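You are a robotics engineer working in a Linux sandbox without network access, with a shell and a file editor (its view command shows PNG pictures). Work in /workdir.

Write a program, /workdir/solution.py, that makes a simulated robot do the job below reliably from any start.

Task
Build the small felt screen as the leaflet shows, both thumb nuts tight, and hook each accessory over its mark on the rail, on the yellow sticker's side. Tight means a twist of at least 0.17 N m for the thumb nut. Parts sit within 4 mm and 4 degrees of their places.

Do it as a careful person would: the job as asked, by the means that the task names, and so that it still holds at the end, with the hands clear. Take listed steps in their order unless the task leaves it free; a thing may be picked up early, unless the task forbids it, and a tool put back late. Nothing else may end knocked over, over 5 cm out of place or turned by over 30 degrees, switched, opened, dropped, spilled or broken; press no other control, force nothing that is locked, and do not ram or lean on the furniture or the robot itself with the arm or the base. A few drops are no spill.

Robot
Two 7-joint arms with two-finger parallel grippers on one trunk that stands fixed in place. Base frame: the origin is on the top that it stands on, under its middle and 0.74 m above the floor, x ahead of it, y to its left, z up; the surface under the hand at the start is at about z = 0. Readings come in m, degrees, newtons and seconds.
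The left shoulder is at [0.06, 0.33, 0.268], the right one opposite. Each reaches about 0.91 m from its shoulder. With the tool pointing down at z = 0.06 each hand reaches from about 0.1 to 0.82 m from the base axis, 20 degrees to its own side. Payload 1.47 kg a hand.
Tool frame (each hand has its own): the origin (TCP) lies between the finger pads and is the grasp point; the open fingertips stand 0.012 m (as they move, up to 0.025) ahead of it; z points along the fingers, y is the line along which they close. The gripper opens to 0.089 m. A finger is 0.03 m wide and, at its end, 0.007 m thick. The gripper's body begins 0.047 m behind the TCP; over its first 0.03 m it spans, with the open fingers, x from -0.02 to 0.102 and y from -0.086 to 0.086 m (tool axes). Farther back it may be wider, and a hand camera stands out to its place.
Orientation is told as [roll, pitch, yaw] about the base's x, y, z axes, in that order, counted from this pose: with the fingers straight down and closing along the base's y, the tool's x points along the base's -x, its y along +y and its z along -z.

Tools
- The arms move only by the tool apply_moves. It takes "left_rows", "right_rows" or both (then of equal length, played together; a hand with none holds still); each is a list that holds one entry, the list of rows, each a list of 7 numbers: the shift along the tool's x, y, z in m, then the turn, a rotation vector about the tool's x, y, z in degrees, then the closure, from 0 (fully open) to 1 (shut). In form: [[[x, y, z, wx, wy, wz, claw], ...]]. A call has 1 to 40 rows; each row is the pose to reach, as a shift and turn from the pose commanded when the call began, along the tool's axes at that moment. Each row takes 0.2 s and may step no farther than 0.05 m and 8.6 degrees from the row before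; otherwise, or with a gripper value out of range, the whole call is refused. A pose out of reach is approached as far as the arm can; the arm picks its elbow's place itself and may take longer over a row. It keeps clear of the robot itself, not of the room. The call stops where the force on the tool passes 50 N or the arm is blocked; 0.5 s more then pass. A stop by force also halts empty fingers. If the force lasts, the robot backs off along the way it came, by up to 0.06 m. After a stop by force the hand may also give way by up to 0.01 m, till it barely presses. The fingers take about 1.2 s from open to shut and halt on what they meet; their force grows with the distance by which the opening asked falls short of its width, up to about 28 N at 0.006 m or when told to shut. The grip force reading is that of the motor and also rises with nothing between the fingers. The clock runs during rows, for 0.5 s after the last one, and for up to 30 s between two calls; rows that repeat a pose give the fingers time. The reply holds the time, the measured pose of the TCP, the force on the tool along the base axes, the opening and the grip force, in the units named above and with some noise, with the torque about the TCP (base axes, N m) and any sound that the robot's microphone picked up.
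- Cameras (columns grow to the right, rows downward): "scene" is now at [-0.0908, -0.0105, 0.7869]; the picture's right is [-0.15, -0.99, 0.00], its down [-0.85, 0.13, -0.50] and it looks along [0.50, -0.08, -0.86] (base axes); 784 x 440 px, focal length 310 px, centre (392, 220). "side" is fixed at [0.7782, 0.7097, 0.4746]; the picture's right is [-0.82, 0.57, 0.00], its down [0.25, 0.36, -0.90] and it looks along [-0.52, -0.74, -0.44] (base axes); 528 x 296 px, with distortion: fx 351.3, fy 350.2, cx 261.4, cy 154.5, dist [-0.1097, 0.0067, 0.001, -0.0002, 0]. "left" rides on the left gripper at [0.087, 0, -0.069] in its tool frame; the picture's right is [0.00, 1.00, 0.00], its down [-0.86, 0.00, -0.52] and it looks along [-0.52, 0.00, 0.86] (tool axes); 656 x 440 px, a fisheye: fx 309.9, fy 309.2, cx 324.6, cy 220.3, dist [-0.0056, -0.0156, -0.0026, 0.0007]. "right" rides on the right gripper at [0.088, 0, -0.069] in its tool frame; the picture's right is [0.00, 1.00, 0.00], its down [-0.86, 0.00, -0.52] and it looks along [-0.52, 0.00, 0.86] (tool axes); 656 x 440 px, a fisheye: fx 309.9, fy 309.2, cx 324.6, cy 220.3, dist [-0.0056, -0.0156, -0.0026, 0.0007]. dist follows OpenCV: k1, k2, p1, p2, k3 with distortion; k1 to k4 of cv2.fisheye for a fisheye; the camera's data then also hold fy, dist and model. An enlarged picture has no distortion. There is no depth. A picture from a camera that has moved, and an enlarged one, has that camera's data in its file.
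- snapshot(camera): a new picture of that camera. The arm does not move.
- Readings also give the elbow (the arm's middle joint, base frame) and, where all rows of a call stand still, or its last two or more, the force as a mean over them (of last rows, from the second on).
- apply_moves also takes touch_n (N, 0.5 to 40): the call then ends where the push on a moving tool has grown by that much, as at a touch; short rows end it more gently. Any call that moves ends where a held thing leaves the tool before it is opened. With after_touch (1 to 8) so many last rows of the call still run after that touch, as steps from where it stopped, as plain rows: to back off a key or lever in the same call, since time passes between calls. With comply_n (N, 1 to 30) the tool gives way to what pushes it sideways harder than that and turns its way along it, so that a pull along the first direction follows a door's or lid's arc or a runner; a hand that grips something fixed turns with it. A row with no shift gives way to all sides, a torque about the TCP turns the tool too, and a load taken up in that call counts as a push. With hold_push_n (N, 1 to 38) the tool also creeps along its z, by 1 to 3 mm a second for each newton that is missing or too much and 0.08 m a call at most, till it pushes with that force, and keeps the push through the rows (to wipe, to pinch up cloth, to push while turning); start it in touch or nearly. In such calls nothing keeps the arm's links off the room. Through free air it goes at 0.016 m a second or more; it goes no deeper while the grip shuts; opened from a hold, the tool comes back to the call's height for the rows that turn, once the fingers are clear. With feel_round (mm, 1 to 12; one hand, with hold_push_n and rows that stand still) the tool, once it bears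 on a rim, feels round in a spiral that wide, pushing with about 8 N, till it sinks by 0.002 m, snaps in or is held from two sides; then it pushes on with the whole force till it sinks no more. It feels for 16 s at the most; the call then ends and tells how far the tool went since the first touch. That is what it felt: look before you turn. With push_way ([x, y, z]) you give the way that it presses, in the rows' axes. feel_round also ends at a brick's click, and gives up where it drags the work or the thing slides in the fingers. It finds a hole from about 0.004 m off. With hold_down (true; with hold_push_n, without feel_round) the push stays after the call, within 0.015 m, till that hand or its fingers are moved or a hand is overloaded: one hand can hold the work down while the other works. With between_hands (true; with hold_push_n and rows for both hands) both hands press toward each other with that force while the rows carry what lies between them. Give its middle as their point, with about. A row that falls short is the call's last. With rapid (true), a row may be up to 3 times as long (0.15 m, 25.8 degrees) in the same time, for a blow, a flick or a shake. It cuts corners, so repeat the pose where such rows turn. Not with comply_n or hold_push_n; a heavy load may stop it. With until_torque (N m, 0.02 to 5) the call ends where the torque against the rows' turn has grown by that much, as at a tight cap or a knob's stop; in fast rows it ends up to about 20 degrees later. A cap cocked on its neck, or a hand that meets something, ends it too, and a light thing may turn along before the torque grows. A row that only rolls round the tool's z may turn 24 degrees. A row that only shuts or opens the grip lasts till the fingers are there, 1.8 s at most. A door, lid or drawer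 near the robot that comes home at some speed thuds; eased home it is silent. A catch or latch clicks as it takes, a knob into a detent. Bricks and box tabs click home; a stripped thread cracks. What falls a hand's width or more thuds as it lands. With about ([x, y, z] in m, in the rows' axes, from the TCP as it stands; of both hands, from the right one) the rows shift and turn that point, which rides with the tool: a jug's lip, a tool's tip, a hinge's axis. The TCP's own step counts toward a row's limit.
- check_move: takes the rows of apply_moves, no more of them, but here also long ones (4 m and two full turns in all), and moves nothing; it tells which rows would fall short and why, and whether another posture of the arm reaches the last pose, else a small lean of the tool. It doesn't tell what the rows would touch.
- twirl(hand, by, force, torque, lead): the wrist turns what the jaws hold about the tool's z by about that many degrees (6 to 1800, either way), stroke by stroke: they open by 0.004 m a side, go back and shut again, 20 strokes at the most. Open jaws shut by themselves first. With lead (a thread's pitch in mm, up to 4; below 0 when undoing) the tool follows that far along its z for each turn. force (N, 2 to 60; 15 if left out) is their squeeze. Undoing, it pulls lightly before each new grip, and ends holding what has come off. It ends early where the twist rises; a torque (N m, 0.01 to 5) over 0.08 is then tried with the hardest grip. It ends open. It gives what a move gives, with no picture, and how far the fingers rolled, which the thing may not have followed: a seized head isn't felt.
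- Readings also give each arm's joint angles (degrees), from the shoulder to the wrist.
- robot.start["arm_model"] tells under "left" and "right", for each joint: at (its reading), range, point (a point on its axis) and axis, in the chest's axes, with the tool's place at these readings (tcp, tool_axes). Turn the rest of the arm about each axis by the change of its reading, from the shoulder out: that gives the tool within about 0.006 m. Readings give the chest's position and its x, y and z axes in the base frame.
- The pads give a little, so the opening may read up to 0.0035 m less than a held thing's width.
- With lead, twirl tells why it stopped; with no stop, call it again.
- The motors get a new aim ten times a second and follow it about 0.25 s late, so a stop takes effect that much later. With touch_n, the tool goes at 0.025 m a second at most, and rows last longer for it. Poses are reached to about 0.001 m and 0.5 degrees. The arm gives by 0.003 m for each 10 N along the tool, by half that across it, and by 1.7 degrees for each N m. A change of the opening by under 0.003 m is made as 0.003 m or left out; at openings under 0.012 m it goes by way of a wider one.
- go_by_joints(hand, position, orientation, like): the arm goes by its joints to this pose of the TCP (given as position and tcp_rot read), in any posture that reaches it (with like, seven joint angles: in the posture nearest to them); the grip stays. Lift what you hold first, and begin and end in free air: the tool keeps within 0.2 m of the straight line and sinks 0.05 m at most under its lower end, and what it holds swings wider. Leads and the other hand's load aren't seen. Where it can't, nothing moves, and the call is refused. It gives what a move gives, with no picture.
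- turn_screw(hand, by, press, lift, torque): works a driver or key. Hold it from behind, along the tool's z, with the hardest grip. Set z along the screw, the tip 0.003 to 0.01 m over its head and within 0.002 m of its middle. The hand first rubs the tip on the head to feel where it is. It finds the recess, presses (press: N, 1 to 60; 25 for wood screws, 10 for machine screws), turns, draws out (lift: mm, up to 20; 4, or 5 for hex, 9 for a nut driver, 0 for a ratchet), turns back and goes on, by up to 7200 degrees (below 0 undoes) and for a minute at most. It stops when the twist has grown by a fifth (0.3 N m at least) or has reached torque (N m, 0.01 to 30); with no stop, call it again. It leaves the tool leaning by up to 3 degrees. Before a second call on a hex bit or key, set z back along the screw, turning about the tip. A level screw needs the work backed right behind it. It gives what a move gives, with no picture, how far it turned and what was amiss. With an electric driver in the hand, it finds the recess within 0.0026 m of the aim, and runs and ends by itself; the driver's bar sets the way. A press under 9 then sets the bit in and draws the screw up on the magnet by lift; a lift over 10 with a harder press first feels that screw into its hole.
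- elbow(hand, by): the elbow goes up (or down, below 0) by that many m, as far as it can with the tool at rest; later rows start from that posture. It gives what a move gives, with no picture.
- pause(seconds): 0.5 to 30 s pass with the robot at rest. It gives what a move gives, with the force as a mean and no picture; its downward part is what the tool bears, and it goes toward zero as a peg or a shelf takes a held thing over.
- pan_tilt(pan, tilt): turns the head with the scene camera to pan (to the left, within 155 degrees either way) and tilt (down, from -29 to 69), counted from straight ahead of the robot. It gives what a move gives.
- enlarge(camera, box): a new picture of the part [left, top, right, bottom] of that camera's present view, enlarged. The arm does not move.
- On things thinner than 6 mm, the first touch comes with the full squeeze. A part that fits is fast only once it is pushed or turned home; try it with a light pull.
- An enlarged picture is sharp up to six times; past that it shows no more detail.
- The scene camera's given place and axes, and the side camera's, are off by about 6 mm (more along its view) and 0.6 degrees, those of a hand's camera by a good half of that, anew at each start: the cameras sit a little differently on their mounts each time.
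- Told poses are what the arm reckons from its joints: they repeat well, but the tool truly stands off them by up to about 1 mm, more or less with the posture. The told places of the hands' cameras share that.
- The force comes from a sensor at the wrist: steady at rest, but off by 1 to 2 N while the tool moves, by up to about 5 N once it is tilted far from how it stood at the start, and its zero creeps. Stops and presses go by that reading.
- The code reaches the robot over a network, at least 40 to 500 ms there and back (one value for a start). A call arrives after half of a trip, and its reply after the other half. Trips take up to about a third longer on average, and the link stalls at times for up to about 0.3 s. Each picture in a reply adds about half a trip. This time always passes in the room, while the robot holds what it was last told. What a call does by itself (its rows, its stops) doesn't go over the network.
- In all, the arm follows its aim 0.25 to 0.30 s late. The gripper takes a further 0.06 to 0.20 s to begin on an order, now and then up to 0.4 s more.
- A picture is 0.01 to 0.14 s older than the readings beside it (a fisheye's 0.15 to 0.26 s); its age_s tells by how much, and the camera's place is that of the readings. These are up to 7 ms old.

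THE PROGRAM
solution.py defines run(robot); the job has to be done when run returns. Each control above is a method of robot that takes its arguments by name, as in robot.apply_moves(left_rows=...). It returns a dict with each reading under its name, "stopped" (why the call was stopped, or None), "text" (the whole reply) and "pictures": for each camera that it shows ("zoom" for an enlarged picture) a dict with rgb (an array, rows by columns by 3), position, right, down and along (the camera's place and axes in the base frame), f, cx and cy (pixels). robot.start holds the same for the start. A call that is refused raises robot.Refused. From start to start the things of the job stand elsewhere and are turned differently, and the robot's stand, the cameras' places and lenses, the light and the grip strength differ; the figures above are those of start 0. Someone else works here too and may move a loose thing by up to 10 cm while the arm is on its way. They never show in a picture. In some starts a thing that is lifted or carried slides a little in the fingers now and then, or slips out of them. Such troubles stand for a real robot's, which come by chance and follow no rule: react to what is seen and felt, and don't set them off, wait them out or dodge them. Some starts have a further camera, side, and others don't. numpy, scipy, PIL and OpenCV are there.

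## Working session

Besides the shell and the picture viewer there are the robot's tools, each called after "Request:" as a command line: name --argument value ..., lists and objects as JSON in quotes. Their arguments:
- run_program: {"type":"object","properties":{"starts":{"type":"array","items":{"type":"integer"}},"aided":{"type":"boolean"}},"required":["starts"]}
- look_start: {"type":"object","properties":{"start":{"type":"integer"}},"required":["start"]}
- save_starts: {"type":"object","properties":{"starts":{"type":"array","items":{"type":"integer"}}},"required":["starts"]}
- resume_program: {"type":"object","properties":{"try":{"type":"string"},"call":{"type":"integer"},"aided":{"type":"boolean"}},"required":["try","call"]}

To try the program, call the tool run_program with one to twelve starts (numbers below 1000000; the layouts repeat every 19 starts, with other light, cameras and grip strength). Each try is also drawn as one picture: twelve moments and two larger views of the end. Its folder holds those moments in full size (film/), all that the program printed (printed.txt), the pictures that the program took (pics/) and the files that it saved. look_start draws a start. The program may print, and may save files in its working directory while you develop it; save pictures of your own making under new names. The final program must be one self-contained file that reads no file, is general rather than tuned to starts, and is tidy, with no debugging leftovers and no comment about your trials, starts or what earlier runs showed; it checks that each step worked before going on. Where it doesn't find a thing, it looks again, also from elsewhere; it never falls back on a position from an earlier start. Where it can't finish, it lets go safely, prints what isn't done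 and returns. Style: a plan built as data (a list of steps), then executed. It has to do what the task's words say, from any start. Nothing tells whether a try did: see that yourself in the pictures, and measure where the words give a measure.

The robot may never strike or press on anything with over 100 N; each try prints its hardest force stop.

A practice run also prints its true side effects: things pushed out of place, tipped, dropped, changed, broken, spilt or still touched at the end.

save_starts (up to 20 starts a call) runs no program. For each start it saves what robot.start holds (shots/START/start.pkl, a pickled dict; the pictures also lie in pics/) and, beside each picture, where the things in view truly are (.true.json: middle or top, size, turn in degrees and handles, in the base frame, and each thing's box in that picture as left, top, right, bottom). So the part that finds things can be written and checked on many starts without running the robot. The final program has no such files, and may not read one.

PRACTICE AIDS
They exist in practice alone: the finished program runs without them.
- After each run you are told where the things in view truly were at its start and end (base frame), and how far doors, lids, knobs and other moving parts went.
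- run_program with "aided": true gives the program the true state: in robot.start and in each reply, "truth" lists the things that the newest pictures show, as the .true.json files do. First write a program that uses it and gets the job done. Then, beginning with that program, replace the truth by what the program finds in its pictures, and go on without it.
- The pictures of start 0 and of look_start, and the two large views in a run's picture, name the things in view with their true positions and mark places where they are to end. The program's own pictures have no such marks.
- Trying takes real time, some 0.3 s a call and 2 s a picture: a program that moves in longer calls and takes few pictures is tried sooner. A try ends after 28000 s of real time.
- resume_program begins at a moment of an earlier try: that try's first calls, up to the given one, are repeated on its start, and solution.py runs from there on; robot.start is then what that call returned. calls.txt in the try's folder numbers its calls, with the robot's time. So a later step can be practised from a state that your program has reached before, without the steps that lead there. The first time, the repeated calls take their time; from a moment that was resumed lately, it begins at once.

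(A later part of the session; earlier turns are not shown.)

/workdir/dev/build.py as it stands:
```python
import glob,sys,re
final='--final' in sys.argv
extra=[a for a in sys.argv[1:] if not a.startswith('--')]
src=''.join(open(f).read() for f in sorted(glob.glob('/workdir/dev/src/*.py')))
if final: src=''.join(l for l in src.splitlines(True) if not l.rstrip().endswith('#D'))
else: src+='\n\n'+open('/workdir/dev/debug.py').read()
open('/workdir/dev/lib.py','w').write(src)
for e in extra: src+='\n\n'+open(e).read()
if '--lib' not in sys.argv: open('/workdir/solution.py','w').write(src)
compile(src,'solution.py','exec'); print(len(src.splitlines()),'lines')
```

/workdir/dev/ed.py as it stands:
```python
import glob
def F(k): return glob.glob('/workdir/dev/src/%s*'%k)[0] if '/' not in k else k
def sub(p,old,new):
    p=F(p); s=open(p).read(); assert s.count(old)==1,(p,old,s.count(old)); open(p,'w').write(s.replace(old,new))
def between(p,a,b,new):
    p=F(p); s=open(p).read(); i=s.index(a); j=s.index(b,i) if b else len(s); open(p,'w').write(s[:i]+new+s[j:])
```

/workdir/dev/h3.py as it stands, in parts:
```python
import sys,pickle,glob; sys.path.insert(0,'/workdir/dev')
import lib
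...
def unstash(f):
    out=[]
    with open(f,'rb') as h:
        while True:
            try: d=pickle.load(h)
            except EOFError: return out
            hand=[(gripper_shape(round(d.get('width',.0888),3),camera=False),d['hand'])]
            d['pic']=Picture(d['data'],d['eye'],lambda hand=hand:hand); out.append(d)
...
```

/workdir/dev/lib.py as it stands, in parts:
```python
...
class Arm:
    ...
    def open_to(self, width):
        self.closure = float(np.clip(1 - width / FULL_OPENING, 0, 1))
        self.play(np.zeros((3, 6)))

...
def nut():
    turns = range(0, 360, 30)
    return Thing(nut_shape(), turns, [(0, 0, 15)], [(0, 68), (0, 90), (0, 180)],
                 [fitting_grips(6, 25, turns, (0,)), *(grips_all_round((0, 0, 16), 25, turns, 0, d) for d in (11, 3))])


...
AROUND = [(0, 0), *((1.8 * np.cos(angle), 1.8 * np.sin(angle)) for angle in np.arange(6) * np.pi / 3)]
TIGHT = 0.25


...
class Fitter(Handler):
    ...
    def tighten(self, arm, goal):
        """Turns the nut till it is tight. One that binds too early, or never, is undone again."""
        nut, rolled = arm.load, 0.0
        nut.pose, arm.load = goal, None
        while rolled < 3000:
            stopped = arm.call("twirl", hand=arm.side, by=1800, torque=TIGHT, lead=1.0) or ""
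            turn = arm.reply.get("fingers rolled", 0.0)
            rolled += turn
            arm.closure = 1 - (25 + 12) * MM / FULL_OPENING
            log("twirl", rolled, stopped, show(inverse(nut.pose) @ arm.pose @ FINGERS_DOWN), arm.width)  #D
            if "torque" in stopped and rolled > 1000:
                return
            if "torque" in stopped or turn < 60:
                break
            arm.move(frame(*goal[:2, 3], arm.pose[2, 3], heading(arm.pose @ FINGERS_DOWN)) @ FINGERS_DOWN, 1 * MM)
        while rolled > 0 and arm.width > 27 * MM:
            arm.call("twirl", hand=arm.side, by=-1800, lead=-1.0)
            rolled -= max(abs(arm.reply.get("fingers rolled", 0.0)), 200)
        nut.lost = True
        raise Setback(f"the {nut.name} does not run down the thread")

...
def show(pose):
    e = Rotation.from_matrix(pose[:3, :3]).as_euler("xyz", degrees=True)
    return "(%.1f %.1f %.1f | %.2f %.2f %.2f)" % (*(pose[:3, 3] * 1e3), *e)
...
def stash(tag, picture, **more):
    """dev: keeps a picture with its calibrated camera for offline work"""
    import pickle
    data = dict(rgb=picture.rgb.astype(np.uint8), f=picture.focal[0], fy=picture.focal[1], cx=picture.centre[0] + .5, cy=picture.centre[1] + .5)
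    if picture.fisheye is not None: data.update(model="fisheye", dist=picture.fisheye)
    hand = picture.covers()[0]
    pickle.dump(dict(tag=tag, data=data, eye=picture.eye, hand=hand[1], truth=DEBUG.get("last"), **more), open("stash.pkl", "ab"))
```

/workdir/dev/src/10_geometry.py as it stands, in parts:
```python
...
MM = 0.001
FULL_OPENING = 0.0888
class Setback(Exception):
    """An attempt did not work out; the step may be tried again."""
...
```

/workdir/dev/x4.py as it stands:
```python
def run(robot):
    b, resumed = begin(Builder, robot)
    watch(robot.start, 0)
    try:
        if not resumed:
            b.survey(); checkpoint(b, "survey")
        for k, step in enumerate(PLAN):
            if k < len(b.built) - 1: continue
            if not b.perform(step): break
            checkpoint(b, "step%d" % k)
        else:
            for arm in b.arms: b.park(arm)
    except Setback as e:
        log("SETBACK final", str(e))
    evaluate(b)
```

```bash
cd /workdir/dev && cat > /tmp/e.py <<'EOF'
import sys; sys.path.insert(0,'/workdir/dev')
from ed import *
sub('70','''        nut.lost = True
        raise Setback(f"the {nut.name} does not run''','''        arm.open_to(NUT_OPENING)
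        nut.lost = True
        raise Setback(f"the {nut.name} does not run''')
sub('70','1 - (25 + 12) * MM / FULL_OPENING','1 - NUT_OPENING / FULL_OPENING')
sub('70','TIGHT = 0.25\n','NUT_OPENING = 37 * MM\nTIGHT = 0.25\n')
sub('70','arm.width > 27 * MM','arm.width > NUT_OPENING - 9 * MM')
EOF
python3 /tmp/e.py && python3 build.py x4.py && python3 - <<'EOF'
from h3 import *
for r in ('038_start35','039_start35'):
    S=unstash('/workdir/runs/%s/stash.pkl'%r)
    print(r,len(S))
    for i,d in enumerate(S):
        w=d['tag'].split()[0 if 'panel' in d['tag'] else -1]
        print(i,d['tag'],d['data']['rgb'].shape[:2],show(d['pose']),[(np.round(np.array(t['centre'])*1e3).tolist(),t['yaw'],t['tilt']) for t in d['truth'] or [] if w in t['name'] and 'holder' not in t['name']])
EOF
```

```text
2309 lines
038_start35 54
0 second nut (440, 656) (327.9 170.2 178.9 | -0.00 0.01 91.86) [([154.0, -45.0, 11.0], 75.0, 0), ([328.0, 169.0, 196.0], -35.0, 0)]
1 second nut (656, 656) (327.6 167.8 185.7 | 0.24 1.45 91.87) [([154.0, -45.0, 11.0], 75.0, 0), ([328.0, 169.0, 196.0], -35.0, 0)]
2 second nut (656, 656) (327.6 167.8 185.7 | 0.24 1.45 91.87) [([154.0, -45.0, 11.0], 75.0, 0), ([328.0, 169.0, 196.0], -35.0, 0)]
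3 card pocket (440, 656) (377.3 384.5 25.1 | 154.89 89.97 51.75) [([348.0, 349.0, 25.0], -68.0, 90)]
4 card pocket (656, 656) (371.4 387.3 24.7 | 147.95 89.96 52.34) [([348.0, 349.0, 25.0], -68.0, 90)]
5 card pocket (656, 656) (371.4 387.3 24.7 | 147.95 89.96 52.34) [([348.0, 349.0, 25.0], -68.0, 90)]
6 card pocket (440, 656) (312.5 341.4 24.5 | 96.22 -89.99 69.49) [([348.0, 349.0, 25.0], -68.0, 90)]
7 card pocket (656, 656) (311.6 342.0 24.9 | 28.87 -89.94 136.38) [([348.0, 349.0, 25.0], -68.0, 90)]
8 card pocket (656, 656) (311.6 342.0 24.9 | 28.87 -89.94 136.38) [([348.0, 349.0, 25.0], -68.0, 90)]
9 clip dish (440, 656) (476.1 380.3 -0.4 | 0.10 -0.02 -47.40) [([458.0, 364.0, 27.0], -47.0, 0)]
10 clip dish (656, 656) (475.8 380.7 0.4 | 0.07 -0.01 -47.25) [([458.0, 364.0, 27.0], -47.0, 0)]
11 clip dish (656, 656) (475.8 380.7 0.4 | 0.07 -0.01 -47.25) [([458.0, 364.0, 27.0], -47.0, 0)]
12 card pocket (440, 656) (304.2 270.0 -0.3 | 0.02 0.00 90.56) [([319.0, 270.0, 34.0], 90.0, 0)]
13 card pocket (656, 656) (303.9 269.8 0.3 | 0.09 0.01 90.08) [([319.0, 270.0, 34.0], 90.0, 0)]
14 card pocket (656, 656) (303.9 269.8 0.3 | 0.09 0.01 90.08) [([319.0, 270.0, 34.0], 90.0, 0)]
15 pen cup (440, 656) (407.3 324.9 54.9 | 90.00 0.00 0.06) [([674.0, 255.0, 24.0], -93.0, 72)]
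16 pen cup (656, 656) (408.0 299.0 0.0 | -0.00 0.00 -0.46) [([674.0, 255.0, 24.0], -93.0, 72)]
17 pen cup (656, 656) (408.0 299.0 0.0 | -0.00 0.00 -0.46) [([674.0, 255.0, 24.0], -93.0, 72)]
18 pen cup (656, 656) (677.3 254.8 -0.1 | 0.00 -0.00 -92.85) [([674.0, 255.0, 24.0], -93.0, 72)]
19 pen cup (656, 656) (683.2 255.4 -0.4 | -0.01 -0.02 -90.81) [([674.0, 255.0, 24.0], -93.0, 72)]
20 pen cup (656, 656) (683.2 255.4 -0.4 | -0.01 -0.02 -90.81) [([674.0, 255.0, 24.0], -93.0, 72)]
21 pen cup (656, 656) (655.1 256.3 -0.1 | 0.00 -0.01 88.21) [([674.0, 255.0, 24.0], -93.0, 72)]
22 pen cup (656, 656) (644.7 257.6 -0.4 | 0.01 -0.01 83.63) [([674.0, 255.0, 24.0], -93.0, 72)]
23 pen cup (656, 656) (644.7 257.6 -0.4 | 0.01 -0.01 83.63) [([674.0, 255.0, 24.0], -93.0, 72)]
24 pen cup (656, 656) (708.4 250.8 93.0 | 180.00 0.00 87.78) [([674.0, 255.0, 24.0], -93.0, 72)]
25 pen cup (656, 656) (534.4 270.6 22.9 | -10.79 -90.00 -171.63) [([674.0, 255.0, 24.0], -93.0, 72)]
26 pen cup (656, 656) (534.4 270.6 22.9 | -10.79 -90.00 -171.63) [([674.0, 255.0, 24.0], -93.0, 72)]
27 pen cup (656, 656) (707.8 250.6 92.9 | 180.00 -0.02 87.76) [([674.0, 255.0, 24.0], -93.0, 72)]
28 pen cup (656, 656) (707.6 251.2 92.9 | -179.99 -0.02 87.04) [([674.0, 255.0, 24.0], -93.0, 72)]
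29 pen cup (656, 656) (707.6 251.2 92.9 | -179.99 -0.02 87.04) [([674.0, 255.0, 24.0], -93.0, 72)]
30 pen cup (656, 656) (649.4 264.6 -0.3 | 0.01 -0.00 82.67) [([674.0, 255.0, 24.0], -93.0, 72)]
31 pen cup (656, 656) (643.9 261.2 -0.3 | 0.01 0.01 81.40) [([674.0, 255.0, 24.0], -93.0, 72)]
32 pen cup (656, 656) (643.9 261.2 -0.3 | 0.01 0.01 81.40) [([674.0, 255.0, 24.0], -93.0, 72)]
33 pen cup (656, 656) (673.1 264.5 0.1 | -0.00 -0.00 -89.39) [([674.0, 255.0, 24.0], -93.0, 72)]
34 pen cup (656, 656) (668.0 269.1 0.3 | 0.00 -0.00 -91.43) [([674.0, 255.0, 24.0], -93.0, 72)]
35 pen cup (656, 656) (668.0 269.1 0.3 | 0.00 -0.00 -91.43) [([674.0, 255.0, 24.0], -93.0, 72)]
36 pen cup (656, 656) (686.5 255.2 92.7 | -179.98 0.01 87.73) [([674.0, 255.0, 24.0], -93.0, 72)]
37 pen cup (656, 656) (678.9 253.5 93.1 | -179.99 -0.00 85.89) [([674.0, 255.0, 24.0], -93.0, 72)]
38 pen cup (656, 656) (678.9 253.5 93.1 | -179.99 -0.00 85.89) [([674.0, 255.0, 24.0], -93.0, 72)]
39 pen cup (656, 656) (681.3 255.3 93.0 | -180.00 -0.02 86.89) [([674.0, 255.0, 24.0], -93.0, 72)]
40 pen cup (656, 656) (690.9 255.3 93.0 | -179.99 -0.02 88.23) [([674.0, 255.0, 24.0], -93.0, 72)]
41 pen cup (656, 656) (690.9 255.3 93.0 | -179.99 -0.02 88.23) [([674.0, 255.0, 24.0], -93.0, 72)]
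42 pen cup (656, 656) (674.4 264.8 0.0 | 0.00 -0.00 -89.11) [([674.0, 255.0, 24.0], -93.0, 72)]
43 pen cup (656, 656) (681.6 254.4 -0.3 | -0.00 -0.01 -93.31) [([674.0, 255.0, 24.0], -93.0, 72)]
44 pen cup (656, 656) (681.6 254.4 -0.3 | -0.00 -0.01 -93.31) [([674.0, 255.0, 24.0], -93.0, 72)]
45 pen cup (656, 656) (641.5 254.9 0.0 | 0.01 -0.00 85.67) [([674.0, 255.0, 24.0], -93.0, 72)]
46 pen cup (656, 656) (641.2 254.9 0.1 | 0.00 -0.02 87.20) [([674.0, 255.0, 24.0], -93.0, 72)]
47 pen cup (656, 656) (641.2 254.9 0.1 | 0.00 -0.02 87.20) [([674.0, 255.0, 24.0], -93.0, 72)]
48 pen cup (656, 656) (654.8 254.2 -0.2 | -0.00 -0.01 87.11) [([674.0, 255.0, 24.0], -93.0, 72)]
49 pen cup (656, 656) (645.2 258.3 -0.0 | -0.00 -0.00 85.36) [([674.0, 255.0, 24.0], -93.0, 72)]
50 pen cup (656, 656) (645.2 258.3 -0.0 | -0.00 -0.00 85.36) [([674.0, 255.0, 24.0], -93.0, 72)]
51 pen cup (656, 656) (637.5 255.9 -0.1 | 0.00 0.00 89.28) [([674.0, 255.0, 24.0], -93.0, 72)]
52 pen cup (656, 656) (632.3 256.3 -0.4 | 0.01 0.00 88.66) [([674.0, 255.0, 24.0], -93.0, 72)]
53 pen cup (656, 656) (632.3 256.3 -0.4 | 0.01 0.00 88.66) [([674.0, 255.0, 24.0], -93.0, 72)]
039_start35 57
0 first post (440, 656) (607.9 -320.4 9.6 | 90.02 -0.00 -132.89) [([543.0, -258.0, 10.0], 48.0, 90), ([451.0, -349.0, 101.0], -58.0, 0)]
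1 first post (440, 656) (607.5 -319.3 9.7 | 90.05 -0.01 -133.08) [([543.0, -258.0, 10.0], 48.0, 90), ([451.0, -349.0, 101.0], -58.0, 0)]
2 first post (440, 656) (607.5 -319.3 9.7 | 90.05 -0.01 -133.08) [([543.0, -258.0, 10.0], 48.0, 90), ([451.0, -349.0, 101.0], -58.0, 0)]
3 second post (440, 656) (451.0 -348.7 11.4 | 0.11 0.01 -60.95) [([543.0, -258.0, 10.0], 48.0, 90), ([440.0, -355.0, 101.0], -58.0, 9)]
4 second post (656, 656) (436.9 -359.8 10.9 | 0.10 -0.04 -31.54) [([543.0, -258.0, 10.0], 48.0, 90), ([440.0, -355.0, 101.0], -58.0, 9)]
5 second post (656, 656) (436.9 -359.8 10.9 | 0.10 -0.04 -31.54) [([543.0, -258.0, 10.0], 48.0, 90), ([440.0, -355.0, 101.0], -58.0, 9)]
6 second post (440, 656) (564.9 -19.5 -0.1 | -0.00 0.04 119.83) [([543.0, -258.0, 10.0], 48.0, 90), ([440.0, -355.0, 101.0], -58.0, 9)]
7 second post (656, 656) (549.2 -27.5 -0.3 | -0.01 0.07 -13.20) [([543.0, -258.0, 10.0], 48.0, 90), ([440.0, -355.0, 101.0], -58.0, 9)]
8 second post (440, 656) (549.2 -27.5 -0.3 | -0.01 0.07 -13.20) [([543.0, -258.0, 10.0], 48.0, 90), ([440.0, -355.0, 101.0], -58.0, 9)]
9 second post (440, 656) (421.4 -422.7 -0.2 | 0.00 0.01 -117.11) [([543.0, -258.0, 10.0], 48.0, 90), ([440.0, -355.0, 101.0], -58.0, 9)]
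10 second post (656, 656) (407.6 -407.7 -0.0 | -0.00 0.00 22.73) [([543.0, -258.0, 10.0], 48.0, 90), ([440.0, -355.0, 101.0], -58.0, 9)]
11 second post (656, 656) (407.6 -407.7 -0.0 | -0.00 0.00 22.73) [([543.0, -258.0, 10.0], 48.0, 90), ([440.0, -355.0, 101.0], -58.0, 9)]
12 second post (440, 656) (413.8 107.5 12.8 | -140.04 89.98 -48.96) [([543.0, -258.0, 10.0], 48.0, 90), ([440.0, -355.0, 101.0], -58.0, 9)]
13 second post (656, 656) (408.9 202.1 3.6 | -0.33 -2.57 -178.85) [([543.0, -258.0, 10.0], 48.0, 90), ([440.0, -355.0, 101.0], -58.0, 9)]
14 second post (440, 656) (408.9 202.1 3.6 | -0.33 -2.57 -178.85) [([543.0, -258.0, 10.0], 48.0, 90), ([440.0, -355.0, 101.0], -58.0, 9)]
15 second post (440, 656) (410.0 128.5 0.1 | 0.02 0.01 -90.91) [([543.0, -258.0, 10.0], 48.0, 90), ([440.0, -355.0, 101.0], -58.0, 9)]
16 second post (656, 656) (491.4 -12.6 13.9 | 24.74 89.97 116.83) [([543.0, -258.0, 10.0], 48.0, 90), ([440.0, -355.0, 101.0], -58.0, 9)]
17 second post (656, 656) (491.4 -12.6 13.9 | 24.74 89.97 116.83) [([543.0, -258.0, 10.0], 48.0, 90), ([440.0, -355.0, 101.0], -58.0, 9)]
18 second post (440, 656) (384.3 -258.4 9.9 | 90.01 -0.00 38.13) [([543.0, -258.0, 10.0], 48.0, 90), ([440.0, -355.0, 101.0], -58.0, 9)]
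19 second post (440, 656) (438.7 -312.9 0.5 | -0.02 -0.01 -161.70) [([543.0, -258.0, 10.0], 48.0, 90), ([427.0, -238.0, 67.0], -78.0, 67)]
20 second post (440, 656) (438.7 -312.9 0.5 | -0.02 -0.01 -161.70) [([543.0, -258.0, 10.0], 48.0, 90), ([427.0, -238.0, 67.0], -78.0, 67)]
21 second post (440, 656) (428.6 -494.4 -0.2 | -0.00 -0.00 -2.01) [([543.0, -258.0, 10.0], 48.0, 90), ([427.0, -238.0, 67.0], -78.0, 67)]
22 second post (656, 656) (340.6 -494.6 13.0 | -2.26 90.00 -2.37) [([543.0, -258.0, 10.0], 48.0, 90), ([427.0, -238.0, 67.0], -78.0, 67)]
23 second post (656, 656) (340.6 -494.6 13.0 | -2.26 90.00 -2.37) [([543.0, -258.0, 10.0], 48.0, 90), ([427.0, -238.0, 67.0], -78.0, 67)]
24 second post (440, 656) (564.2 -20.4 -0.1 | -0.02 0.04 116.92) [([543.0, -258.0, 10.0], 48.0, 90), ([427.0, -238.0, 67.0], -78.0, 67)]
25 second post (656, 656) (549.1 -26.2 -0.3 | -0.01 -0.01 -16.93) [([543.0, -258.0, 10.0], 48.0, 90), ([427.0, -238.0, 67.0], -78.0, 67)]
26 second post (440, 656) (549.1 -26.2 -0.3 | -0.01 -0.01 -16.93) [([543.0, -258.0, 10.0], 48.0, 90), ([427.0, -238.0, 67.0], -78.0, 67)]
27 second post (440, 656) (395.5 -81.8 9.9 | 90.00 -0.00 -179.46) [([543.0, -258.0, 10.0], 48.0, 90), ([427.0, -238.0, 67.0], -78.0, 67)]
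28 second post (440, 656) (395.4 7.0 0.5 | 0.02 0.01 -1.44) [([543.0, -258.0, 10.0], 48.0, 90), ([427.0, -238.0, 67.0], -78.0, 67)]
29 second post (440, 656) (395.4 7.0 0.5 | 0.02 0.01 -1.44) [([543.0, -258.0, 10.0], 48.0, 90), ([427.0, -238.0, 67.0], -78.0, 67)]
30 second post (440, 656) (-32.6 -476.5 9.9 | 90.00 0.01 179.50) [([543.0, -258.0, 10.0], 48.0, 90), ([427.0, -238.0, 67.0], -78.0, 67)]
31 second post (440, 656) (177.5 -443.1 12.7 | -162.25 89.98 -5.61) [([543.0, -258.0, 10.0], 48.0, 90), ([427.0, -238.0, 67.0], -78.0, 67)]
32 second post (656, 656) (177.5 -443.1 12.7 | -162.25 89.98 -5.61) [([543.0, -258.0, 10.0], 48.0, 90), ([427.0, -238.0, 67.0], -78.0, 67)]
33 second post (440, 656) (419.8 -198.6 0.0 | 0.02 0.02 -66.08) [([543.0, -258.0, 10.0], 48.0, 90), ([427.0, -238.0, 67.0], -78.0, 67)]
34 second post (656, 656) (420.2 -198.7 0.4 | 0.01 0.03 -65.12) [([543.0, -258.0, 10.0], 48.0, 90), ([427.0, -238.0, 67.0], -78.0, 67)]
35 second post (656, 656) (420.2 -198.7 0.4 | 0.01 0.03 -65.12) [([543.0, -258.0, 10.0], 48.0, 90), ([427.0, -238.0, 67.0], -78.0, 67)]
36 second post (440, 656) (453.6 -157.3 10.1 | 90.00 0.01 -2.00) [([543.0, -258.0, 10.0], 48.0, 90), ([427.0, -238.0, 67.0], -78.0, 67)]
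37 second post (440, 656) (520.3 -175.5 10.2 | 89.98 0.01 -30.86) [([543.0, -258.0, 10.0], 48.0, 90), ([427.0, -238.0, 67.0], -78.0, 67)]
38 second post (440, 656) (520.3 -175.5 10.2 | 89.98 0.01 -30.86) [([543.0, -258.0, 10.0], 48.0, 90), ([427.0, -238.0, 67.0], -78.0, 67)]
39 second post (440, 656) (487.2 -16.2 10.0 | 90.00 0.01 0.28) [([543.0, -258.0, 10.0], 48.0, 90), ([427.0, -238.0, 67.0], -78.0, 67)]
40 second post (656, 656) (487.6 -90.4 -0.7 | 0.01 0.01 -45.71) [([543.0, -258.0, 10.0], 48.0, 90), ([427.0, -238.0, 67.0], -78.0, 67)]
41 second post (656, 656) (487.6 -90.4 -0.7 | 0.01 0.01 -45.71) [([543.0, -258.0, 10.0], 48.0, 90), ([427.0, -238.0, 67.0], -78.0, 67)]
42 second post (440, 656) (485.6 -20.7 10.0 | 90.00 0.02 2.07) [([543.0, -258.0, 10.0], 48.0, 90), ([427.0, -238.0, 67.0], -78.0, 67)]
43 second post (656, 656) (486.9 -100.1 0.1 | 0.02 -0.04 -51.15) [([543.0, -258.0, 10.0], 48.0, 90), ([427.0, -238.0, 67.0], -78.0, 67)]
44 second post (656, 656) (486.9 -100.1 0.1 | 0.02 -0.04 -51.15) [([543.0, -258.0, 10.0], 48.0, 90), ([427.0, -238.0, 67.0], -78.0, 67)]
45 second post (440, 656) (394.4 -16.2 10.1 | 90.00 -0.01 -179.21) [([543.0, -258.0, 10.0], 48.0, 90), ([427.0, -238.0, 67.0], -78.0, 67)]
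46 second post (440, 656) (394.0 -17.9 14.8 | 84.72 -11.29 -179.51) [([543.0, -258.0, 10.0], 48.0, 90), ([427.0, -238.0, 67.0], -78.0, 67)]
47 second post (440, 656) (394.0 -17.9 14.8 | 84.72 -11.29 -179.51) [([543.0, -258.0, 10.0], 48.0, 90), ([427.0, -238.0, 67.0], -78.0, 67)]
48 second post (440, 656) (393.1 28.7 14.9 | 84.71 -11.33 -178.98) [([543.0, -258.0, 10.0], 48.0, 90), ([427.0, -238.0, 67.0], -78.0, 67)]
49 second post (440, 656) (395.3 22.9 23.4 | 84.84 -12.60 -179.00) [([543.0, -258.0, 10.0], 48.0, 90), ([427.0, -238.0, 67.0], -78.0, 67)]
50 second post (440, 656) (395.3 22.9 23.4 | 84.84 -12.60 -179.00) [([543.0, -258.0, 10.0], 48.0, 90), ([427.0, -238.0, 67.0], -78.0, 67)]
51 second post (440, 656) (420.8 67.9 23.4 | 84.84 -12.62 -178.98) [([543.0, -258.0, 10.0], 48.0, 90), ([427.0, -238.0, 67.0], -78.0, 67)]
52 second post (440, 656) (415.3 56.9 23.9 | 84.81 -12.72 -179.01) [([543.0, -258.0, 10.0], 48.0, 90), ([427.0, -238.0, 67.0], -78.0, 67)]
53 second post (440, 656) (415.3 56.9 23.9 | 84.81 -12.72 -179.01) [([543.0, -258.0, 10.0], 48.0, 90), ([427.0, -238.0, 67.0], -78.0, 67)]
54 second post (440, 656) (415.3 60.1 24.3 | 84.80 -12.73 -179.05) [([543.0, -258.0, 10.0], 48.0, 90), ([427.0, -238.0, 67.0], -78.0, 67)]
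55 second post (440, 656) (414.9 56.1 24.0 | 84.81 -12.75 -178.97) [([543.0, -258.0, 10.0], 48.0, 90), ([427.0, -238.0, 67.0], -78.0, 67)]
56 second post (440, 656) (414.9 56.1 24.0 | 84.81 -12.75 -178.97) [([543.0, -258.0, 10.0], 48.0, 90), ([427.0, -238.0, 67.0], -78.0, 67)]
```

Request:
run_program --starts '[50,53,56,57,58,59,60,61,62,71,73,74]' --aided true

```text
start 50: the program ran to its end; ended at 1707 s after 1106 calls; force stops 0; side effects: none; picture: runs/041_start50/film.png
truly, at the start (base frame, m): screen foot middle [0.18, -0.012, 0.016], turned -97.0 degrees; grooved post middle [0.428, -0.372, 0.101], turned -114.0 degrees; grooved post middle [0.492, -0.401, 0.101], turned -114.0 degrees; grey felt panel middle [0.364, -0.269, 0.045], turned -2.0 degrees; blue felt panel middle [0.365, -0.221, 0.045], turned -2.0 degrees; top rail middle [0.371, -0.012, 0.007], turned -92.0 degrees; pen cup middle [0.281, 0.227, 0.047], turned -44.0 degrees; card pocket middle [0.394, 0.224, 0.034], turned 70.0 degrees; clip dish middle [0.335, 0.329, 0.027], turned 123.0 degrees; headset hook middle [0.499, 0.341, 0.037], turned -12.0 degrees; thumb nut middle [0.203, 0.234, 0.011], turned -122.0 degrees; thumb nut middle [0.483, 0.089, 0.011], turned 69.0 degrees; panel holder middle [0.364, -0.245, 0.014], turned -92.0 degrees; leaflet middle [0.67, -0.061, 0.133], turned -92.0 degrees; post holder middle [0.46, -0.386, 0.014], turned -114.0 degrees
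truly, at the end (base frame, m): screen foot middle [0.18, -0.012, 0.016], turned -97.0 degrees; grooved post middle [0.21, 0.135, 0.099], turned -98.0 degrees; grooved post middle [0.174, -0.163, 0.099], turned 82.0 degrees; grey felt panel middle [0.192, -0.014, 0.065], turned 83.0 degrees; blue felt panel middle [0.192, -0.014, 0.131], turned 83.0 degrees; top rail middle [0.192, -0.014, 0.172], turned 84.0 degrees; pen cup middle [0.184, 0.083, 0.135], turned -96.0 degrees; card pocket middle [0.181, 0.019, 0.148], turned -96.0 degrees; clip dish middle [0.165, -0.048, 0.155], turned -96.0 degrees; headset hook middle [0.158, -0.108, 0.145], turned -96.0 degrees; thumb nut middle [0.174, -0.163, 0.19], turned -91.0 degrees; thumb nut middle [0.21, 0.135, 0.19], turned -84.0 degrees
rail at +0 mm along the foot: the rail slipped out of the fingers
headset hook at +96 mm along the foot: the left hand fell short (out of reach)
headset hook at +96 mm along the foot: the left hand fell short (out of reach)

start 53: the program ran to its end; ended at 1718 s after 850 calls; force stops 0; side effects: none; picture: runs/041_start53/film.png
truly, at the start (base frame, m): screen foot middle [0.302, -0.214, 0.016], turned -86.0 degrees; grooved post middle [0.241, -0.636, 0.101], turned -107.0 degrees; grooved post middle [0.308, -0.657, 0.101], turned -107.0 degrees; grey felt panel middle [0.445, -0.532, 0.045], turned -4.0 degrees; blue felt panel middle [0.449, -0.484, 0.045], turned -4.0 degrees; top rail middle [0.422, -0.259, 0.007], turned -90.0 degrees; pen cup middle [0.421, 0.028, 0.047], turned -171.0 degrees; card pocket middle [0.487, -0.066, 0.034], turned -42.0 degrees; clip dish middle [0.092, -0.148, 0.027], turned 128.0 degrees; headset hook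 middle [0.151, 0.059, 0.037], turned -135.0 degrees; thumb nut middle [0.334, 0.009, 0.011], turned 118.0 degrees; thumb nut middle [0.398, -0.045, 0.011], turned 14.0 degrees; leaflet middle [0.672, -0.235, 0.133], turned -90.0 degrees; panel holder middle [0.447, -0.508, 0.014], turned -94.0 degrees; post holder middle [0.275, -0.647, 0.014], turned -107.0 degrees
truly, at the end (base frame, m): screen foot middle [0.302, -0.214, 0.016], turned -86.0 degrees; grooved post middle [0.326, -0.362, 0.099], turned 94.0 degrees; grooved post middle [0.304, -0.063, 0.099], turned 94.0 degrees; grey felt panel middle [0.315, -0.212, 0.065], turned 94.0 degrees; blue felt panel middle [0.315, -0.212, 0.131], turned -86.0 degrees; top rail middle [0.315, -0.212, 0.172], turned -85.0 degrees; pen cup middle [0.289, -0.119, 0.135], turned -85.0 degrees; card pocket middle [0.298, -0.182, 0.148], turned -85.0 degrees; clip dish middle [0.295, -0.245, 0.155], turned -85.0 degrees; headset hook middle [0.3, -0.309, 0.145], turned -85.0 degrees; thumb nut middle [0.304, -0.063, 0.19], turned -21.0 degrees; thumb nut middle [0.327, -0.361, 0.19], turned 43.0 degrees; post holder middle [0.274, -0.646, 0.014], turned -107.0 degrees
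clip dish at +32 mm along the foot: the clip dish is not where it was

start 56: the program ran to its end; ended at 1718 s after 816 calls; force stops 0; side effects: none; picture: runs/041_start56/film.png
truly, at the start (base frame, m): screen foot middle [0.344, -0.09, 0.016], turned -96.0 degrees; grooved post middle [0.188, -0.484, 0.101], turned -83.0 degrees; grooved post middle [0.257, -0.476, 0.101], turned -83.0 degrees; grey felt panel middle [0.382, -0.363, 0.045], turned -1.0 degrees; blue felt panel middle [0.383, -0.315, 0.045], turned -1.0 degrees; top rail middle [0.199, -0.066, 0.007], turned -98.0 degrees; pen cup middle [0.4, 0.292, 0.047], turned -12.0 degrees; card pocket middle [0.179, 0.233, 0.034], turned -76.0 degrees; clip dish middle [0.47, 0.166, 0.027], turned 120.0 degrees; headset hook middle [0.274, 0.196, 0.037], turned -148.0 degrees; thumb nut middle [0.51, -0.091, 0.011], turned -23.0 degrees; thumb nut middle [0.481, 0.071, 0.011], turned -116.0 degrees; panel holder middle [0.382, -0.339, 0.014], turned -91.0 degrees; leaflet middle [0.663, -0.014, 0.133], turned -92.0 degrees
truly, at the end (base frame, m): screen foot middle [0.344, -0.09, 0.016], turned -96.0 degrees; grooved post middle [0.341, -0.241, 0.099], turned 83.0 degrees; grooved post middle [0.372, 0.057, 0.099], turned 83.0 degrees; grey felt panel middle [0.357, -0.092, 0.065], turned -96.0 degrees; blue felt panel middle [0.357, -0.092, 0.131], turned -96.0 degrees; top rail middle [0.357, -0.091, 0.172], turned 84.0 degrees; pen cup middle [0.348, 0.005, 0.135], turned -96.0 degrees; card pocket middle [0.346, -0.06, 0.148], turned -96.0 degrees; clip dish middle [0.331, -0.122, 0.155], turned -96.0 degrees; headset hook middle [0.325, -0.185, 0.145],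 turned -96.0 degrees; thumb nut middle [0.341, -0.241, 0.19], turned -166.0 degrees; thumb nut middle [0.372, 0.057, 0.19], turned 35.0 degrees
nut at -150 mm along the foot: the second nut is not where it was

start 57: the program ran to its end; ended at 1744 s after 857 calls; force stops 0; side effects: none; picture: runs/041_start57/film.png
truly, at the start (base frame, m): screen foot middle [0.315, -0.002, 0.016], turned -94.0 degrees; grooved post middle [0.405, -0.431, 0.101], turned -70.0 degrees; grooved post middle [0.47, -0.407, 0.101], turned -70.0 degrees; grey felt panel middle [0.376, -0.324, 0.045], turned 0.0 degrees; blue felt panel middle [0.376, -0.276, 0.045], turned 0.0 degrees; top rail middle [0.411, -0.08, 0.007], turned -89.0 degrees; pen cup middle [0.554, 0.354, 0.047], turned 100.0 degrees; card pocket middle [0.16, 0.014, 0.034], turned 38.0 degrees; clip dish middle [0.216, 0.302, 0.027], turned -62.0 degrees; headset hook middle [0.507, 0.272, 0.037], turned -69.0 degrees; thumb nut middle [0.167, 0.129, 0.011], turned 93.0 degrees; thumb nut middle [0.331, 0.391, 0.011], turned 13.0 degrees; leaflet middle [0.592, -0.033, 0.133], turned -88.0 degrees; panel holder middle [0.376, -0.3, 0.014], turned -90.0 degrees
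truly, at the end (base frame, m): screen foot middle [0.315, -0.002, 0.016], turned -94.0 degrees; grooved post middle [0.338, 0.146, 0.099], turned -95.0 degrees; grooved post middle [0.316, -0.153, 0.099], turned -95.0 degrees; grey felt panel middle [0.327, -0.003, 0.065], turned -94.0 degrees; blue felt panel middle [0.327, -0.003, 0.131], turned 86.0 degrees; top rail middle [0.328, -0.002, 0.172], turned -94.0 degrees; pen cup middle [0.316, 0.095, 0.135], turned -94.0 degrees; card pocket middle [0.316, 0.03, 0.148], turned -94.0 degrees; clip dish middle [0.303, -0.033, 0.155], turned -94.0 degrees; headset hook middle [0.298, -0.097, 0.145], turned -94.0 degrees; thumb nut middle [0.338, 0.146, 0.19], turned 121.0 degrees; thumb nut middle [0.316, -0.153, 0.19], turned 105.0 degrees
rail at +0 mm along the foot: the rail is not where it was

start 58: the program ran to its end; ended at 1642 s after 829 calls; force stops 0; side effects: none; picture: runs/041_start58/film.png
truly, at the start (base frame, m): screen foot middle [0.329, -0.377, 0.016], turned -91.0 degrees; grooved post middle [0.637, -0.652, 0.101], turned -23.0 degrees; grooved post middle [0.664, -0.587, 0.101], turned -23.0 degrees; grey felt panel middle [0.683, -0.437, 0.045], turned 57.0 degrees; blue felt panel middle [0.643, -0.411, 0.045], turned 57.0 degrees; top rail middle [0.507, -0.243, 0.007], turned -46.0 degrees; pen cup middle [0.275, 0.089, 0.047], turned 64.0 degrees; card pocket middle [0.446, -0.083, 0.034], turned 155.0 degrees; clip dish middle [0.157, -0.135, 0.027], turned 177.0 degrees; headset hook middle [0.287, -0.07, 0.037], turned -116.0 degrees; thumb nut middle [0.344, 0.025, 0.011], turned 49.0 degrees; thumb nut middle [0.167, 0.017, 0.011], turned 33.0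 degrees; leaflet middle [0.624, -0.038, 0.133], turned -47.0 degrees; post holder middle [0.65, -0.62, 0.014], turned -23.0 degrees; panel holder middle [0.663, -0.424, 0.014], turned -33.0 degrees
truly, at the end (base frame, m): screen foot middle [0.329, -0.377, 0.016], turned -91.0 degrees; grooved post middle [0.34, -0.527, 0.099], turned 89.0 degrees; grooved post middle [0.343, -0.228, 0.099], turned -91.0 degrees; grey felt panel middle [0.342, -0.378, 0.065], turned 89.0 degrees; blue felt panel middle [0.342, -0.377, 0.131], turned -91.0 degrees; top rail middle [0.342, -0.377, 0.172], turned -90.0 degrees; pen cup middle [0.324, -0.282, 0.135], turned -90.0 degrees; card pocket middle [0.328, -0.345, 0.148], turned -90.0 degrees; clip dish middle [0.319, -0.408, 0.155], turned -90.0 degrees; headset hook middle [0.319, -0.473, 0.145], turned -90.0 degrees; thumb nut middle [0.343, -0.228, 0.19], turned 170.0 degrees; thumb nut middle [0.34, -0.527, 0.19], turned 63.0 degrees
nut at +150 mm along the foot: the second nut is not where it was

start 59: the program ran to its end; ended at 1879 s after 863 calls; force stops 0; side effects: server leaflet was pushed out of place; picture: runs/041_start59/film.png
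truly, at the start (base frame, m): screen foot middle [0.403, -0.203, 0.016], turned -45.0 degrees; grooved post middle [0.605, -0.539, 0.101], turned -63.0 degrees; grooved post middle [0.667, -0.507, 0.101], turned -63.0 degrees; grey felt panel middle [0.694, -0.354, 0.045], turned 41.0 degrees; blue felt panel middle [0.662, -0.318, 0.045], turned 41.0 degrees; top rail middle [0.35, -0.395, 0.007], turned -17.0 degrees; pen cup middle [0.288, 0.092, 0.047], turned 113.0 degrees; card pocket middle [0.17, -0.289, 0.034], turned 41.0 degrees; clip dish middle [0.116, 0.04, 0.027], turned 55.0 degrees; headset hook middle [0.167, 0.185, 0.037], turned 128.0 degrees; thumb nut middle [0.507, -0.09, 0.011], turned -130.0 degrees; thumb nut middle [0.157, -0.068, 0.011], turned -84.0 degrees; leaflet middle [0.631, 0.011, 0.133], turned -47.0 degrees; panel holder middle [0.678, -0.336, 0.014], turned -49.0 degrees; post holder middle [0.636, -0.523, 0.014], turned -63.0 degrees
truly, at the end (base frame, m): screen foot middle [0.403, -0.203, 0.016], turned -45.0 degrees; grooved post middle [0.306, -0.088, 0.099], turned -46.0 degrees; grooved post middle [0.517, -0.301, 0.099], turned 134.0 degrees; grey felt panel middle [0.412, -0.194, 0.065], turned -45.0 degrees; blue felt panel middle [0.411, -0.194, 0.131], turned -45.0 degrees; top rail middle [0.411, -0.194, 0.172], turned 135.0 degrees; pen cup middle [0.329, -0.138, 0.135], turned -45.0 degrees; card pocket middle [0.379, -0.183, 0.148], turned -45.0 degrees; clip dish middle [0.419, -0.234, 0.155], turned -45.0 degrees; headset hook middle [0.462, -0.277, 0.145], turned -45.0 degrees; thumb nut middle [0.517, -0.301, 0.19], turned -47.0 degrees; thumb nut middle [0.306, -0.088, 0.19], turned -179.0 degrees
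blue panel at +0 mm along the foot: the blue panel does not bear on the posts

start 60: the program ran to its end; ended at 1677 s after 869 calls; force stops 0; side effects: none; picture: runs/041_start60/film.png
truly, at the start (base frame, m): screen foot middle [0.28, -0.033, 0.016], turned -94.0 degrees; grooved post middle [0.359, -0.45, 0.101], turned -59.0 degrees; grooved post middle [0.419, -0.415, 0.101], turned -59.0 degrees; grey felt panel middle [0.305, -0.294, 0.045], turned -1.0 degrees; blue felt panel middle [0.306, -0.246, 0.045], turned -1.0 degrees; top rail middle [0.433, -0.036, 0.007], turned -91.0 degrees; pen cup middle [0.4, 0.192, 0.047], turned -36.0 degrees; card pocket middle [0.532, 0.366, 0.034], turned -173.0 degrees; clip dish middle [0.4, 0.388, 0.027], turned 157.0 degrees; headset hook middle [0.505, 0.02, 0.037], turned 11.0 degrees; thumb nut middle [0.145, 0.288, 0.011], turned 39.0 degrees; thumb nut middle [0.136, 0.096, 0.011], turned -179.0 degrees; panel holder middle [0.305, -0.27, 0.014], turned -91.0 degrees; leaflet middle [0.644, -0.006, 0.133], turned -88.0 degrees; post holder middle [0.389, -0.433, 0.014], turned -59.0 degrees
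truly, at the end (base frame, m): screen foot middle [0.28, -0.033, 0.016], turned -94.0 degrees; grooved post middle [0.281, -0.183, 0.099], turned 85.0 degrees; grooved post middle [0.303, 0.116, 0.099], turned 85.0 degrees; grey felt panel middle [0.292, -0.034, 0.065], turned -94.0 degrees; blue felt panel middle [0.292, -0.033, 0.131], turned -94.0 degrees; top rail middle [0.292, -0.034, 0.172], turned 86.0 degrees; pen cup middle [0.28, 0.062, 0.135], turned -94.0 degrees; card pocket middle [0.28, -0.001, 0.148], turned -94.0 degrees; clip dish middle [0.267, -0.064, 0.155], turned -94.0 degrees; headset hook middle [0.263, -0.128, 0.145], turned -94.0 degrees; thumb nut middle [0.281, -0.183, 0.19], turned 127.0 degrees; thumb nut middle [0.303, 0.116, 0.19], turned 73.0 degrees

start 61: the program ran to its end; ended at 1663 s after 955 calls; force stops 0; side effects: none; picture: runs/041_start61/film.png
truly, at the start (base frame, m): screen foot middle [0.207, -0.043, 0.016], turned 119.0 degrees; grooved post middle [0.365, -0.422, 0.101], turned -103.0 degrees; grooved post middle [0.433, -0.438, 0.101], turned -103.0 degrees; grey felt panel middle [0.482, -0.326, 0.045], turned 16.0 degrees; blue felt panel middle [0.469, -0.28, 0.045], turned 16.0 degrees; top rail middle [0.389, 0.043, 0.007], turned -93.0 degrees; pen cup middle [0.307, 0.288, 0.047], turned 118.0 degrees; card pocket middle [0.131, 0.198, 0.034], turned -174.0 degrees; clip dish middle [0.426, 0.413, 0.027], turned -7.0 degrees; headset hook middle [0.468, 0.216, 0.037], turned -149.0 degrees; thumb nut middle [0.45, -0.054, 0.011], turned 105.0 degrees; thumb nut middle [0.501, 0.046, 0.011], turned 127.0 degrees; leaflet middle [0.648, 0.084, 0.133], turned -90.0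 degrees; panel holder middle [0.476, -0.303, 0.014], turned -74.0 degrees; post holder middle [0.399, -0.43, 0.014], turned -103.0 degrees
truly, at the end (base frame, m): screen foot middle [0.207, -0.043, 0.016], turned 119.0 degrees; grooved post middle [0.269, -0.18, 0.099], turned -62.0 degrees; grooved post middle [0.123, 0.082, 0.099], turned 118.0 degrees; grey felt panel middle [0.196, -0.049, 0.065], turned 119.0 degrees; blue felt panel middle [0.197, -0.05, 0.131], turned 119.0 degrees; top rail middle [0.196, -0.051, 0.172], turned -61.0 degrees; pen cup middle [0.258, -0.124, 0.135], turned 119.0 degrees; card pocket middle [0.225, -0.073, 0.148], turned 119.0 degrees; clip dish middle [0.2, -0.011, 0.155], turned 119.0 degrees; headset hook middle [0.169, 0.045, 0.145], turned 119.0 degrees; thumb nut middle [0.269, -0.18, 0.19], turned 166.0 degrees; thumb nut middle [0.123, 0.082, 0.19], turned 15.0 degrees
rail at +0 mm along the foot: the rail slipped out of the fingers
nut at -150 mm along the foot: the second nut is not where it was
clip dish at +32 mm along the foot: the clip dish slipped out of the fingers

start 62: the program ran to its end; ended at 1561 s after 788 calls; force stops 0; side effects: none; picture: runs/041_start62/film.png
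truly, at the start (base frame, m): screen foot middle [0.347, -0.035, 0.016], turned -93.0 degrees; grooved post middle [0.268, -0.439, 0.101], turned -99.0 degrees; grooved post middle [0.337, -0.45, 0.101], turned -99.0 degrees; grey felt panel middle [0.409, -0.367, 0.045], turned -6.0 degrees; blue felt panel middle [0.413, -0.319, 0.045], turned -6.0 degrees; top rail middle [0.435, -0.05, 0.007], turned -90.0 degrees; pen cup middle [0.443, 0.309, 0.047], turned 146.0 degrees; card pocket middle [0.556, 0.295, 0.034], turned -98.0 degrees; clip dish middle [0.107, 0.081, 0.027], turned 132.0 degrees; headset hook middle [0.335, 0.335, 0.037], turned -16.0 degrees; thumb nut middle [0.249, 0.204, 0.011], turned -163.0 degrees; thumb nut middle [0.367, 0.255, 0.011], turned 54.0 degrees; leaflet middle [0.621, 0.007, 0.133], turned -106.0 degrees; panel holder middle [0.411, -0.343, 0.014], turned -96.0 degrees; post holder middle [0.302, -0.444, 0.014], turned -99.0 degrees
truly, at the end (base frame, m): screen foot middle [0.347, -0.035, 0.016], turned -93.0 degrees; grooved post middle [0.35, -0.186, 0.099], turned 85.0 degrees; grooved post middle [0.368, 0.114, 0.099], turned 86.0 degrees; grey felt panel middle [0.359, -0.036, 0.065], turned -93.0 degrees; blue felt panel middle [0.359, -0.036, 0.131], turned -93.0 degrees; top rail middle [0.36, -0.036, 0.172], turned -93.0 degrees; pen cup middle [0.347, 0.062, 0.135], turned -93.0 degrees; card pocket middle [0.347, -0.004, 0.148], turned -93.0 degrees; clip dish middle [0.335, -0.066, 0.155], turned -93.0 degrees; headset hook middle [0.332, -0.13, 0.145], turned -93.0 degrees; thumb nut middle [0.35, -0.186, 0.19], turned -128.0 degrees; thumb nut middle [0.368, 0.114, 0.19], turned 86.0 degrees

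start 71: the program ran to its end; ended at 1652 s after 916 calls; force stops 0; side effects: none; picture: runs/041_start71/film.png
truly, at the start (base frame, m): screen foot middle [0.313, -0.111, 0.016], turned -94.0 degrees; grooved post middle [0.228, -0.543, 0.101], turned -95.0 degrees; grooved post middle [0.298, -0.549, 0.101], turned -95.0 degrees; grey felt panel middle [0.297, -0.461, 0.045], turned -12.0 degrees; blue felt panel middle [0.307, -0.414, 0.045], turned -12.0 degrees; top rail middle [0.457, -0.132, 0.007], turned -76.0 degrees; pen cup middle [0.181, 0.286, 0.047], turned 136.0 degrees; card pocket middle [0.47, 0.302, 0.034], turned 88.0 degrees; clip dish middle [0.372, 0.255, 0.027], turned 66.0 degrees; headset hook middle [0.299, 0.141, 0.037], turned -34.0 degrees; thumb nut middle [0.176, -0.036, 0.011], turned 47.0 degrees; thumb nut middle [0.171, 0.197, 0.011], turned -97.0 degrees; panel holder middle [0.302, -0.437, 0.014], turned -102.0 degrees; leaflet middle [0.643, 0.0, 0.133], turned -86.0 degrees; post holder middle [0.263, -0.546, 0.014], turned -95.0 degrees
truly, at the end (base frame, m): screen foot middle [0.313, -0.111, 0.016], turned -94.0 degrees; grooved post middle [0.335, 0.038, 0.099], turned -95.0 degrees; grooved post middle [0.316, -0.261, 0.099], turned -95.0 degrees; grey felt panel middle [0.325, -0.112, 0.065], turned -94.0 degrees; blue felt panel middle [0.325, -0.112, 0.131], turned -94.0 degrees; top rail middle [0.326, -0.11, 0.172], turned 87.0 degrees; pen cup middle [0.313, -0.013, 0.135], turned -93.0 degrees; card pocket middle [0.313, -0.079, 0.148], turned -93.0 degrees; clip dish middle [0.301, -0.142, 0.155], turned -93.0 degrees; headset hook middle [0.297, -0.205, 0.145], turned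 -93.0 degrees; thumb nut middle [0.335, 0.038, 0.19], turned 82.0 degrees; thumb nut middle [0.316, -0.261, 0.19], turned -68.0 degrees; post holder middle [0.263, -0.546, 0.014], turned -95.0 degrees

start 73: the program ran to its end; ended at 1438 s after 811 calls; force stops 0; side effects: none; picture: runs/041_start73/film.png
truly, at the start (base frame, m): screen foot middle [0.32, 0.018, 0.016], turned -88.0 degrees; grooved post middle [0.392, -0.386, 0.101], turned -58.0 degrees; grooved post middle [0.451, -0.349, 0.101], turned -58.0 degrees; grey felt panel middle [0.33, -0.256, 0.045], turned 8.0 degrees; blue felt panel middle [0.324, -0.209, 0.045], turned 8.0 degrees; top rail middle [0.415, 0.092, 0.007], turned -89.0 degrees; pen cup middle [0.406, 0.483, 0.047], turned -101.0 degrees; card pocket middle [0.246, 0.327, 0.034], turned -58.0 degrees; clip dish middle [0.433, 0.355, 0.027], turned -70.0 degrees; headset hook middle [0.572, 0.337, 0.037], turned -17.0 degrees; thumb nut middle [0.154, -0.045, 0.011], turned 75.0 degrees; thumb nut middle [0.223, -0.104, 0.011], turned -126.0 degrees; leaflet middle [0.584, 0.013, 0.133], turned -89.0 degrees; panel holder middle [0.327, -0.232, 0.014], turned -82.0 degrees; post holder middle [0.421, -0.368, 0.014], turned -58.0 degrees
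truly, at the end (base frame, m): screen foot middle [0.32, 0.018, 0.016], turned -88.0 degrees; grooved post middle [0.338, -0.131, 0.099], turned 91.0 degrees; grooved post middle [0.328, 0.168, 0.099], turned 91.0 degrees; grey felt panel middle [0.333, 0.019, 0.065], turned -88.0 degrees; blue felt panel middle [0.333, 0.019, 0.131], turned -88.0 degrees; top rail middle [0.333, 0.018, 0.172], turned -88.0 degrees; pen cup middle [0.311, 0.114, 0.135], turned -88.0 degrees; card pocket middle [0.318, 0.049, 0.148], turned -88.0 degrees; clip dish middle [0.312, -0.014, 0.155], turned -88.0 degrees; headset hook middle [0.314, -0.078, 0.145], turned -88.0 degrees; thumb nut middle [0.338, -0.131, 0.19], turned -68.0 degrees; thumb nut middle [0.328, 0.168, 0.19], turned 120.0 degrees

start 74: the program ran to its end; ended at 1605 s after 845 calls; force stops 0; side effects: none; picture: runs/041_start74/film.png
truly, at the start (base frame, m): screen foot middle [0.317, 0.039, 0.016], turned -88.0 degrees; grooved post middle [0.303, -0.352, 0.101], turned -83.0 degrees; grooved post middle [0.372, -0.344, 0.101], turned -83.0 degrees; grey felt panel middle [0.309, -0.24, 0.045], turned 14.0 degrees; blue felt panel middle [0.298, -0.193, 0.045], turned 14.0 degrees; top rail middle [0.429, 0.028, 0.007], turned -94.0 degrees; pen cup middle [0.402, 0.363, 0.047], turned -116.0 degrees; card pocket middle [0.216, 0.031, 0.034], turned 175.0 degrees; clip dish middle [0.171, 0.437, 0.027], turned 176.0 degrees; headset hook middle [0.51, 0.194, 0.037], turned -17.0 degrees; thumb nut middle [0.131, 0.129, 0.011], turned 121.0 degrees; thumb nut middle [0.418, 0.498, 0.011], turned -5.0 degrees; leaflet middle [0.663, 0.074, 0.133], turned -91.0 degrees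; panel holder middle [0.304, -0.217, 0.014], turned -76.0 degrees; post holder middle [0.338, -0.348, 0.014], turned -83.0 degrees
truly, at the end (base frame, m): screen foot middle [0.317, 0.039, 0.016], turned -88.0 degrees; grooved post middle [0.335, -0.11, 0.099], turned 91.0 degrees; grooved post middle [0.325, 0.19, 0.099], turned -89.0 degrees; grey felt panel middle [0.33, 0.04, 0.065], turned -88.0 degrees; blue felt panel middle [0.33, 0.04, 0.131], turned -88.0 degrees; top rail middle [0.33, 0.039, 0.172], turned -88.0 degrees; pen cup middle [0.309, 0.134, 0.135], turned -88.0 degrees; card pocket middle [0.315, 0.07, 0.148], turned -88.0 degrees; clip dish middle [0.309, 0.008, 0.155], turned -88.0 degrees; headset hook middle [0.311, -0.057, 0.145], turned -88.0 degrees; thumb nut middle [0.335, -0.11, 0.19], turned -20.0 degrees; thumb nut middle [0.325, 0.19, 0.19], turned 32.0 degrees
post at +150 mm along the foot: the first post does not go in
post at +150 mm along the foot: the first post does not go in
```

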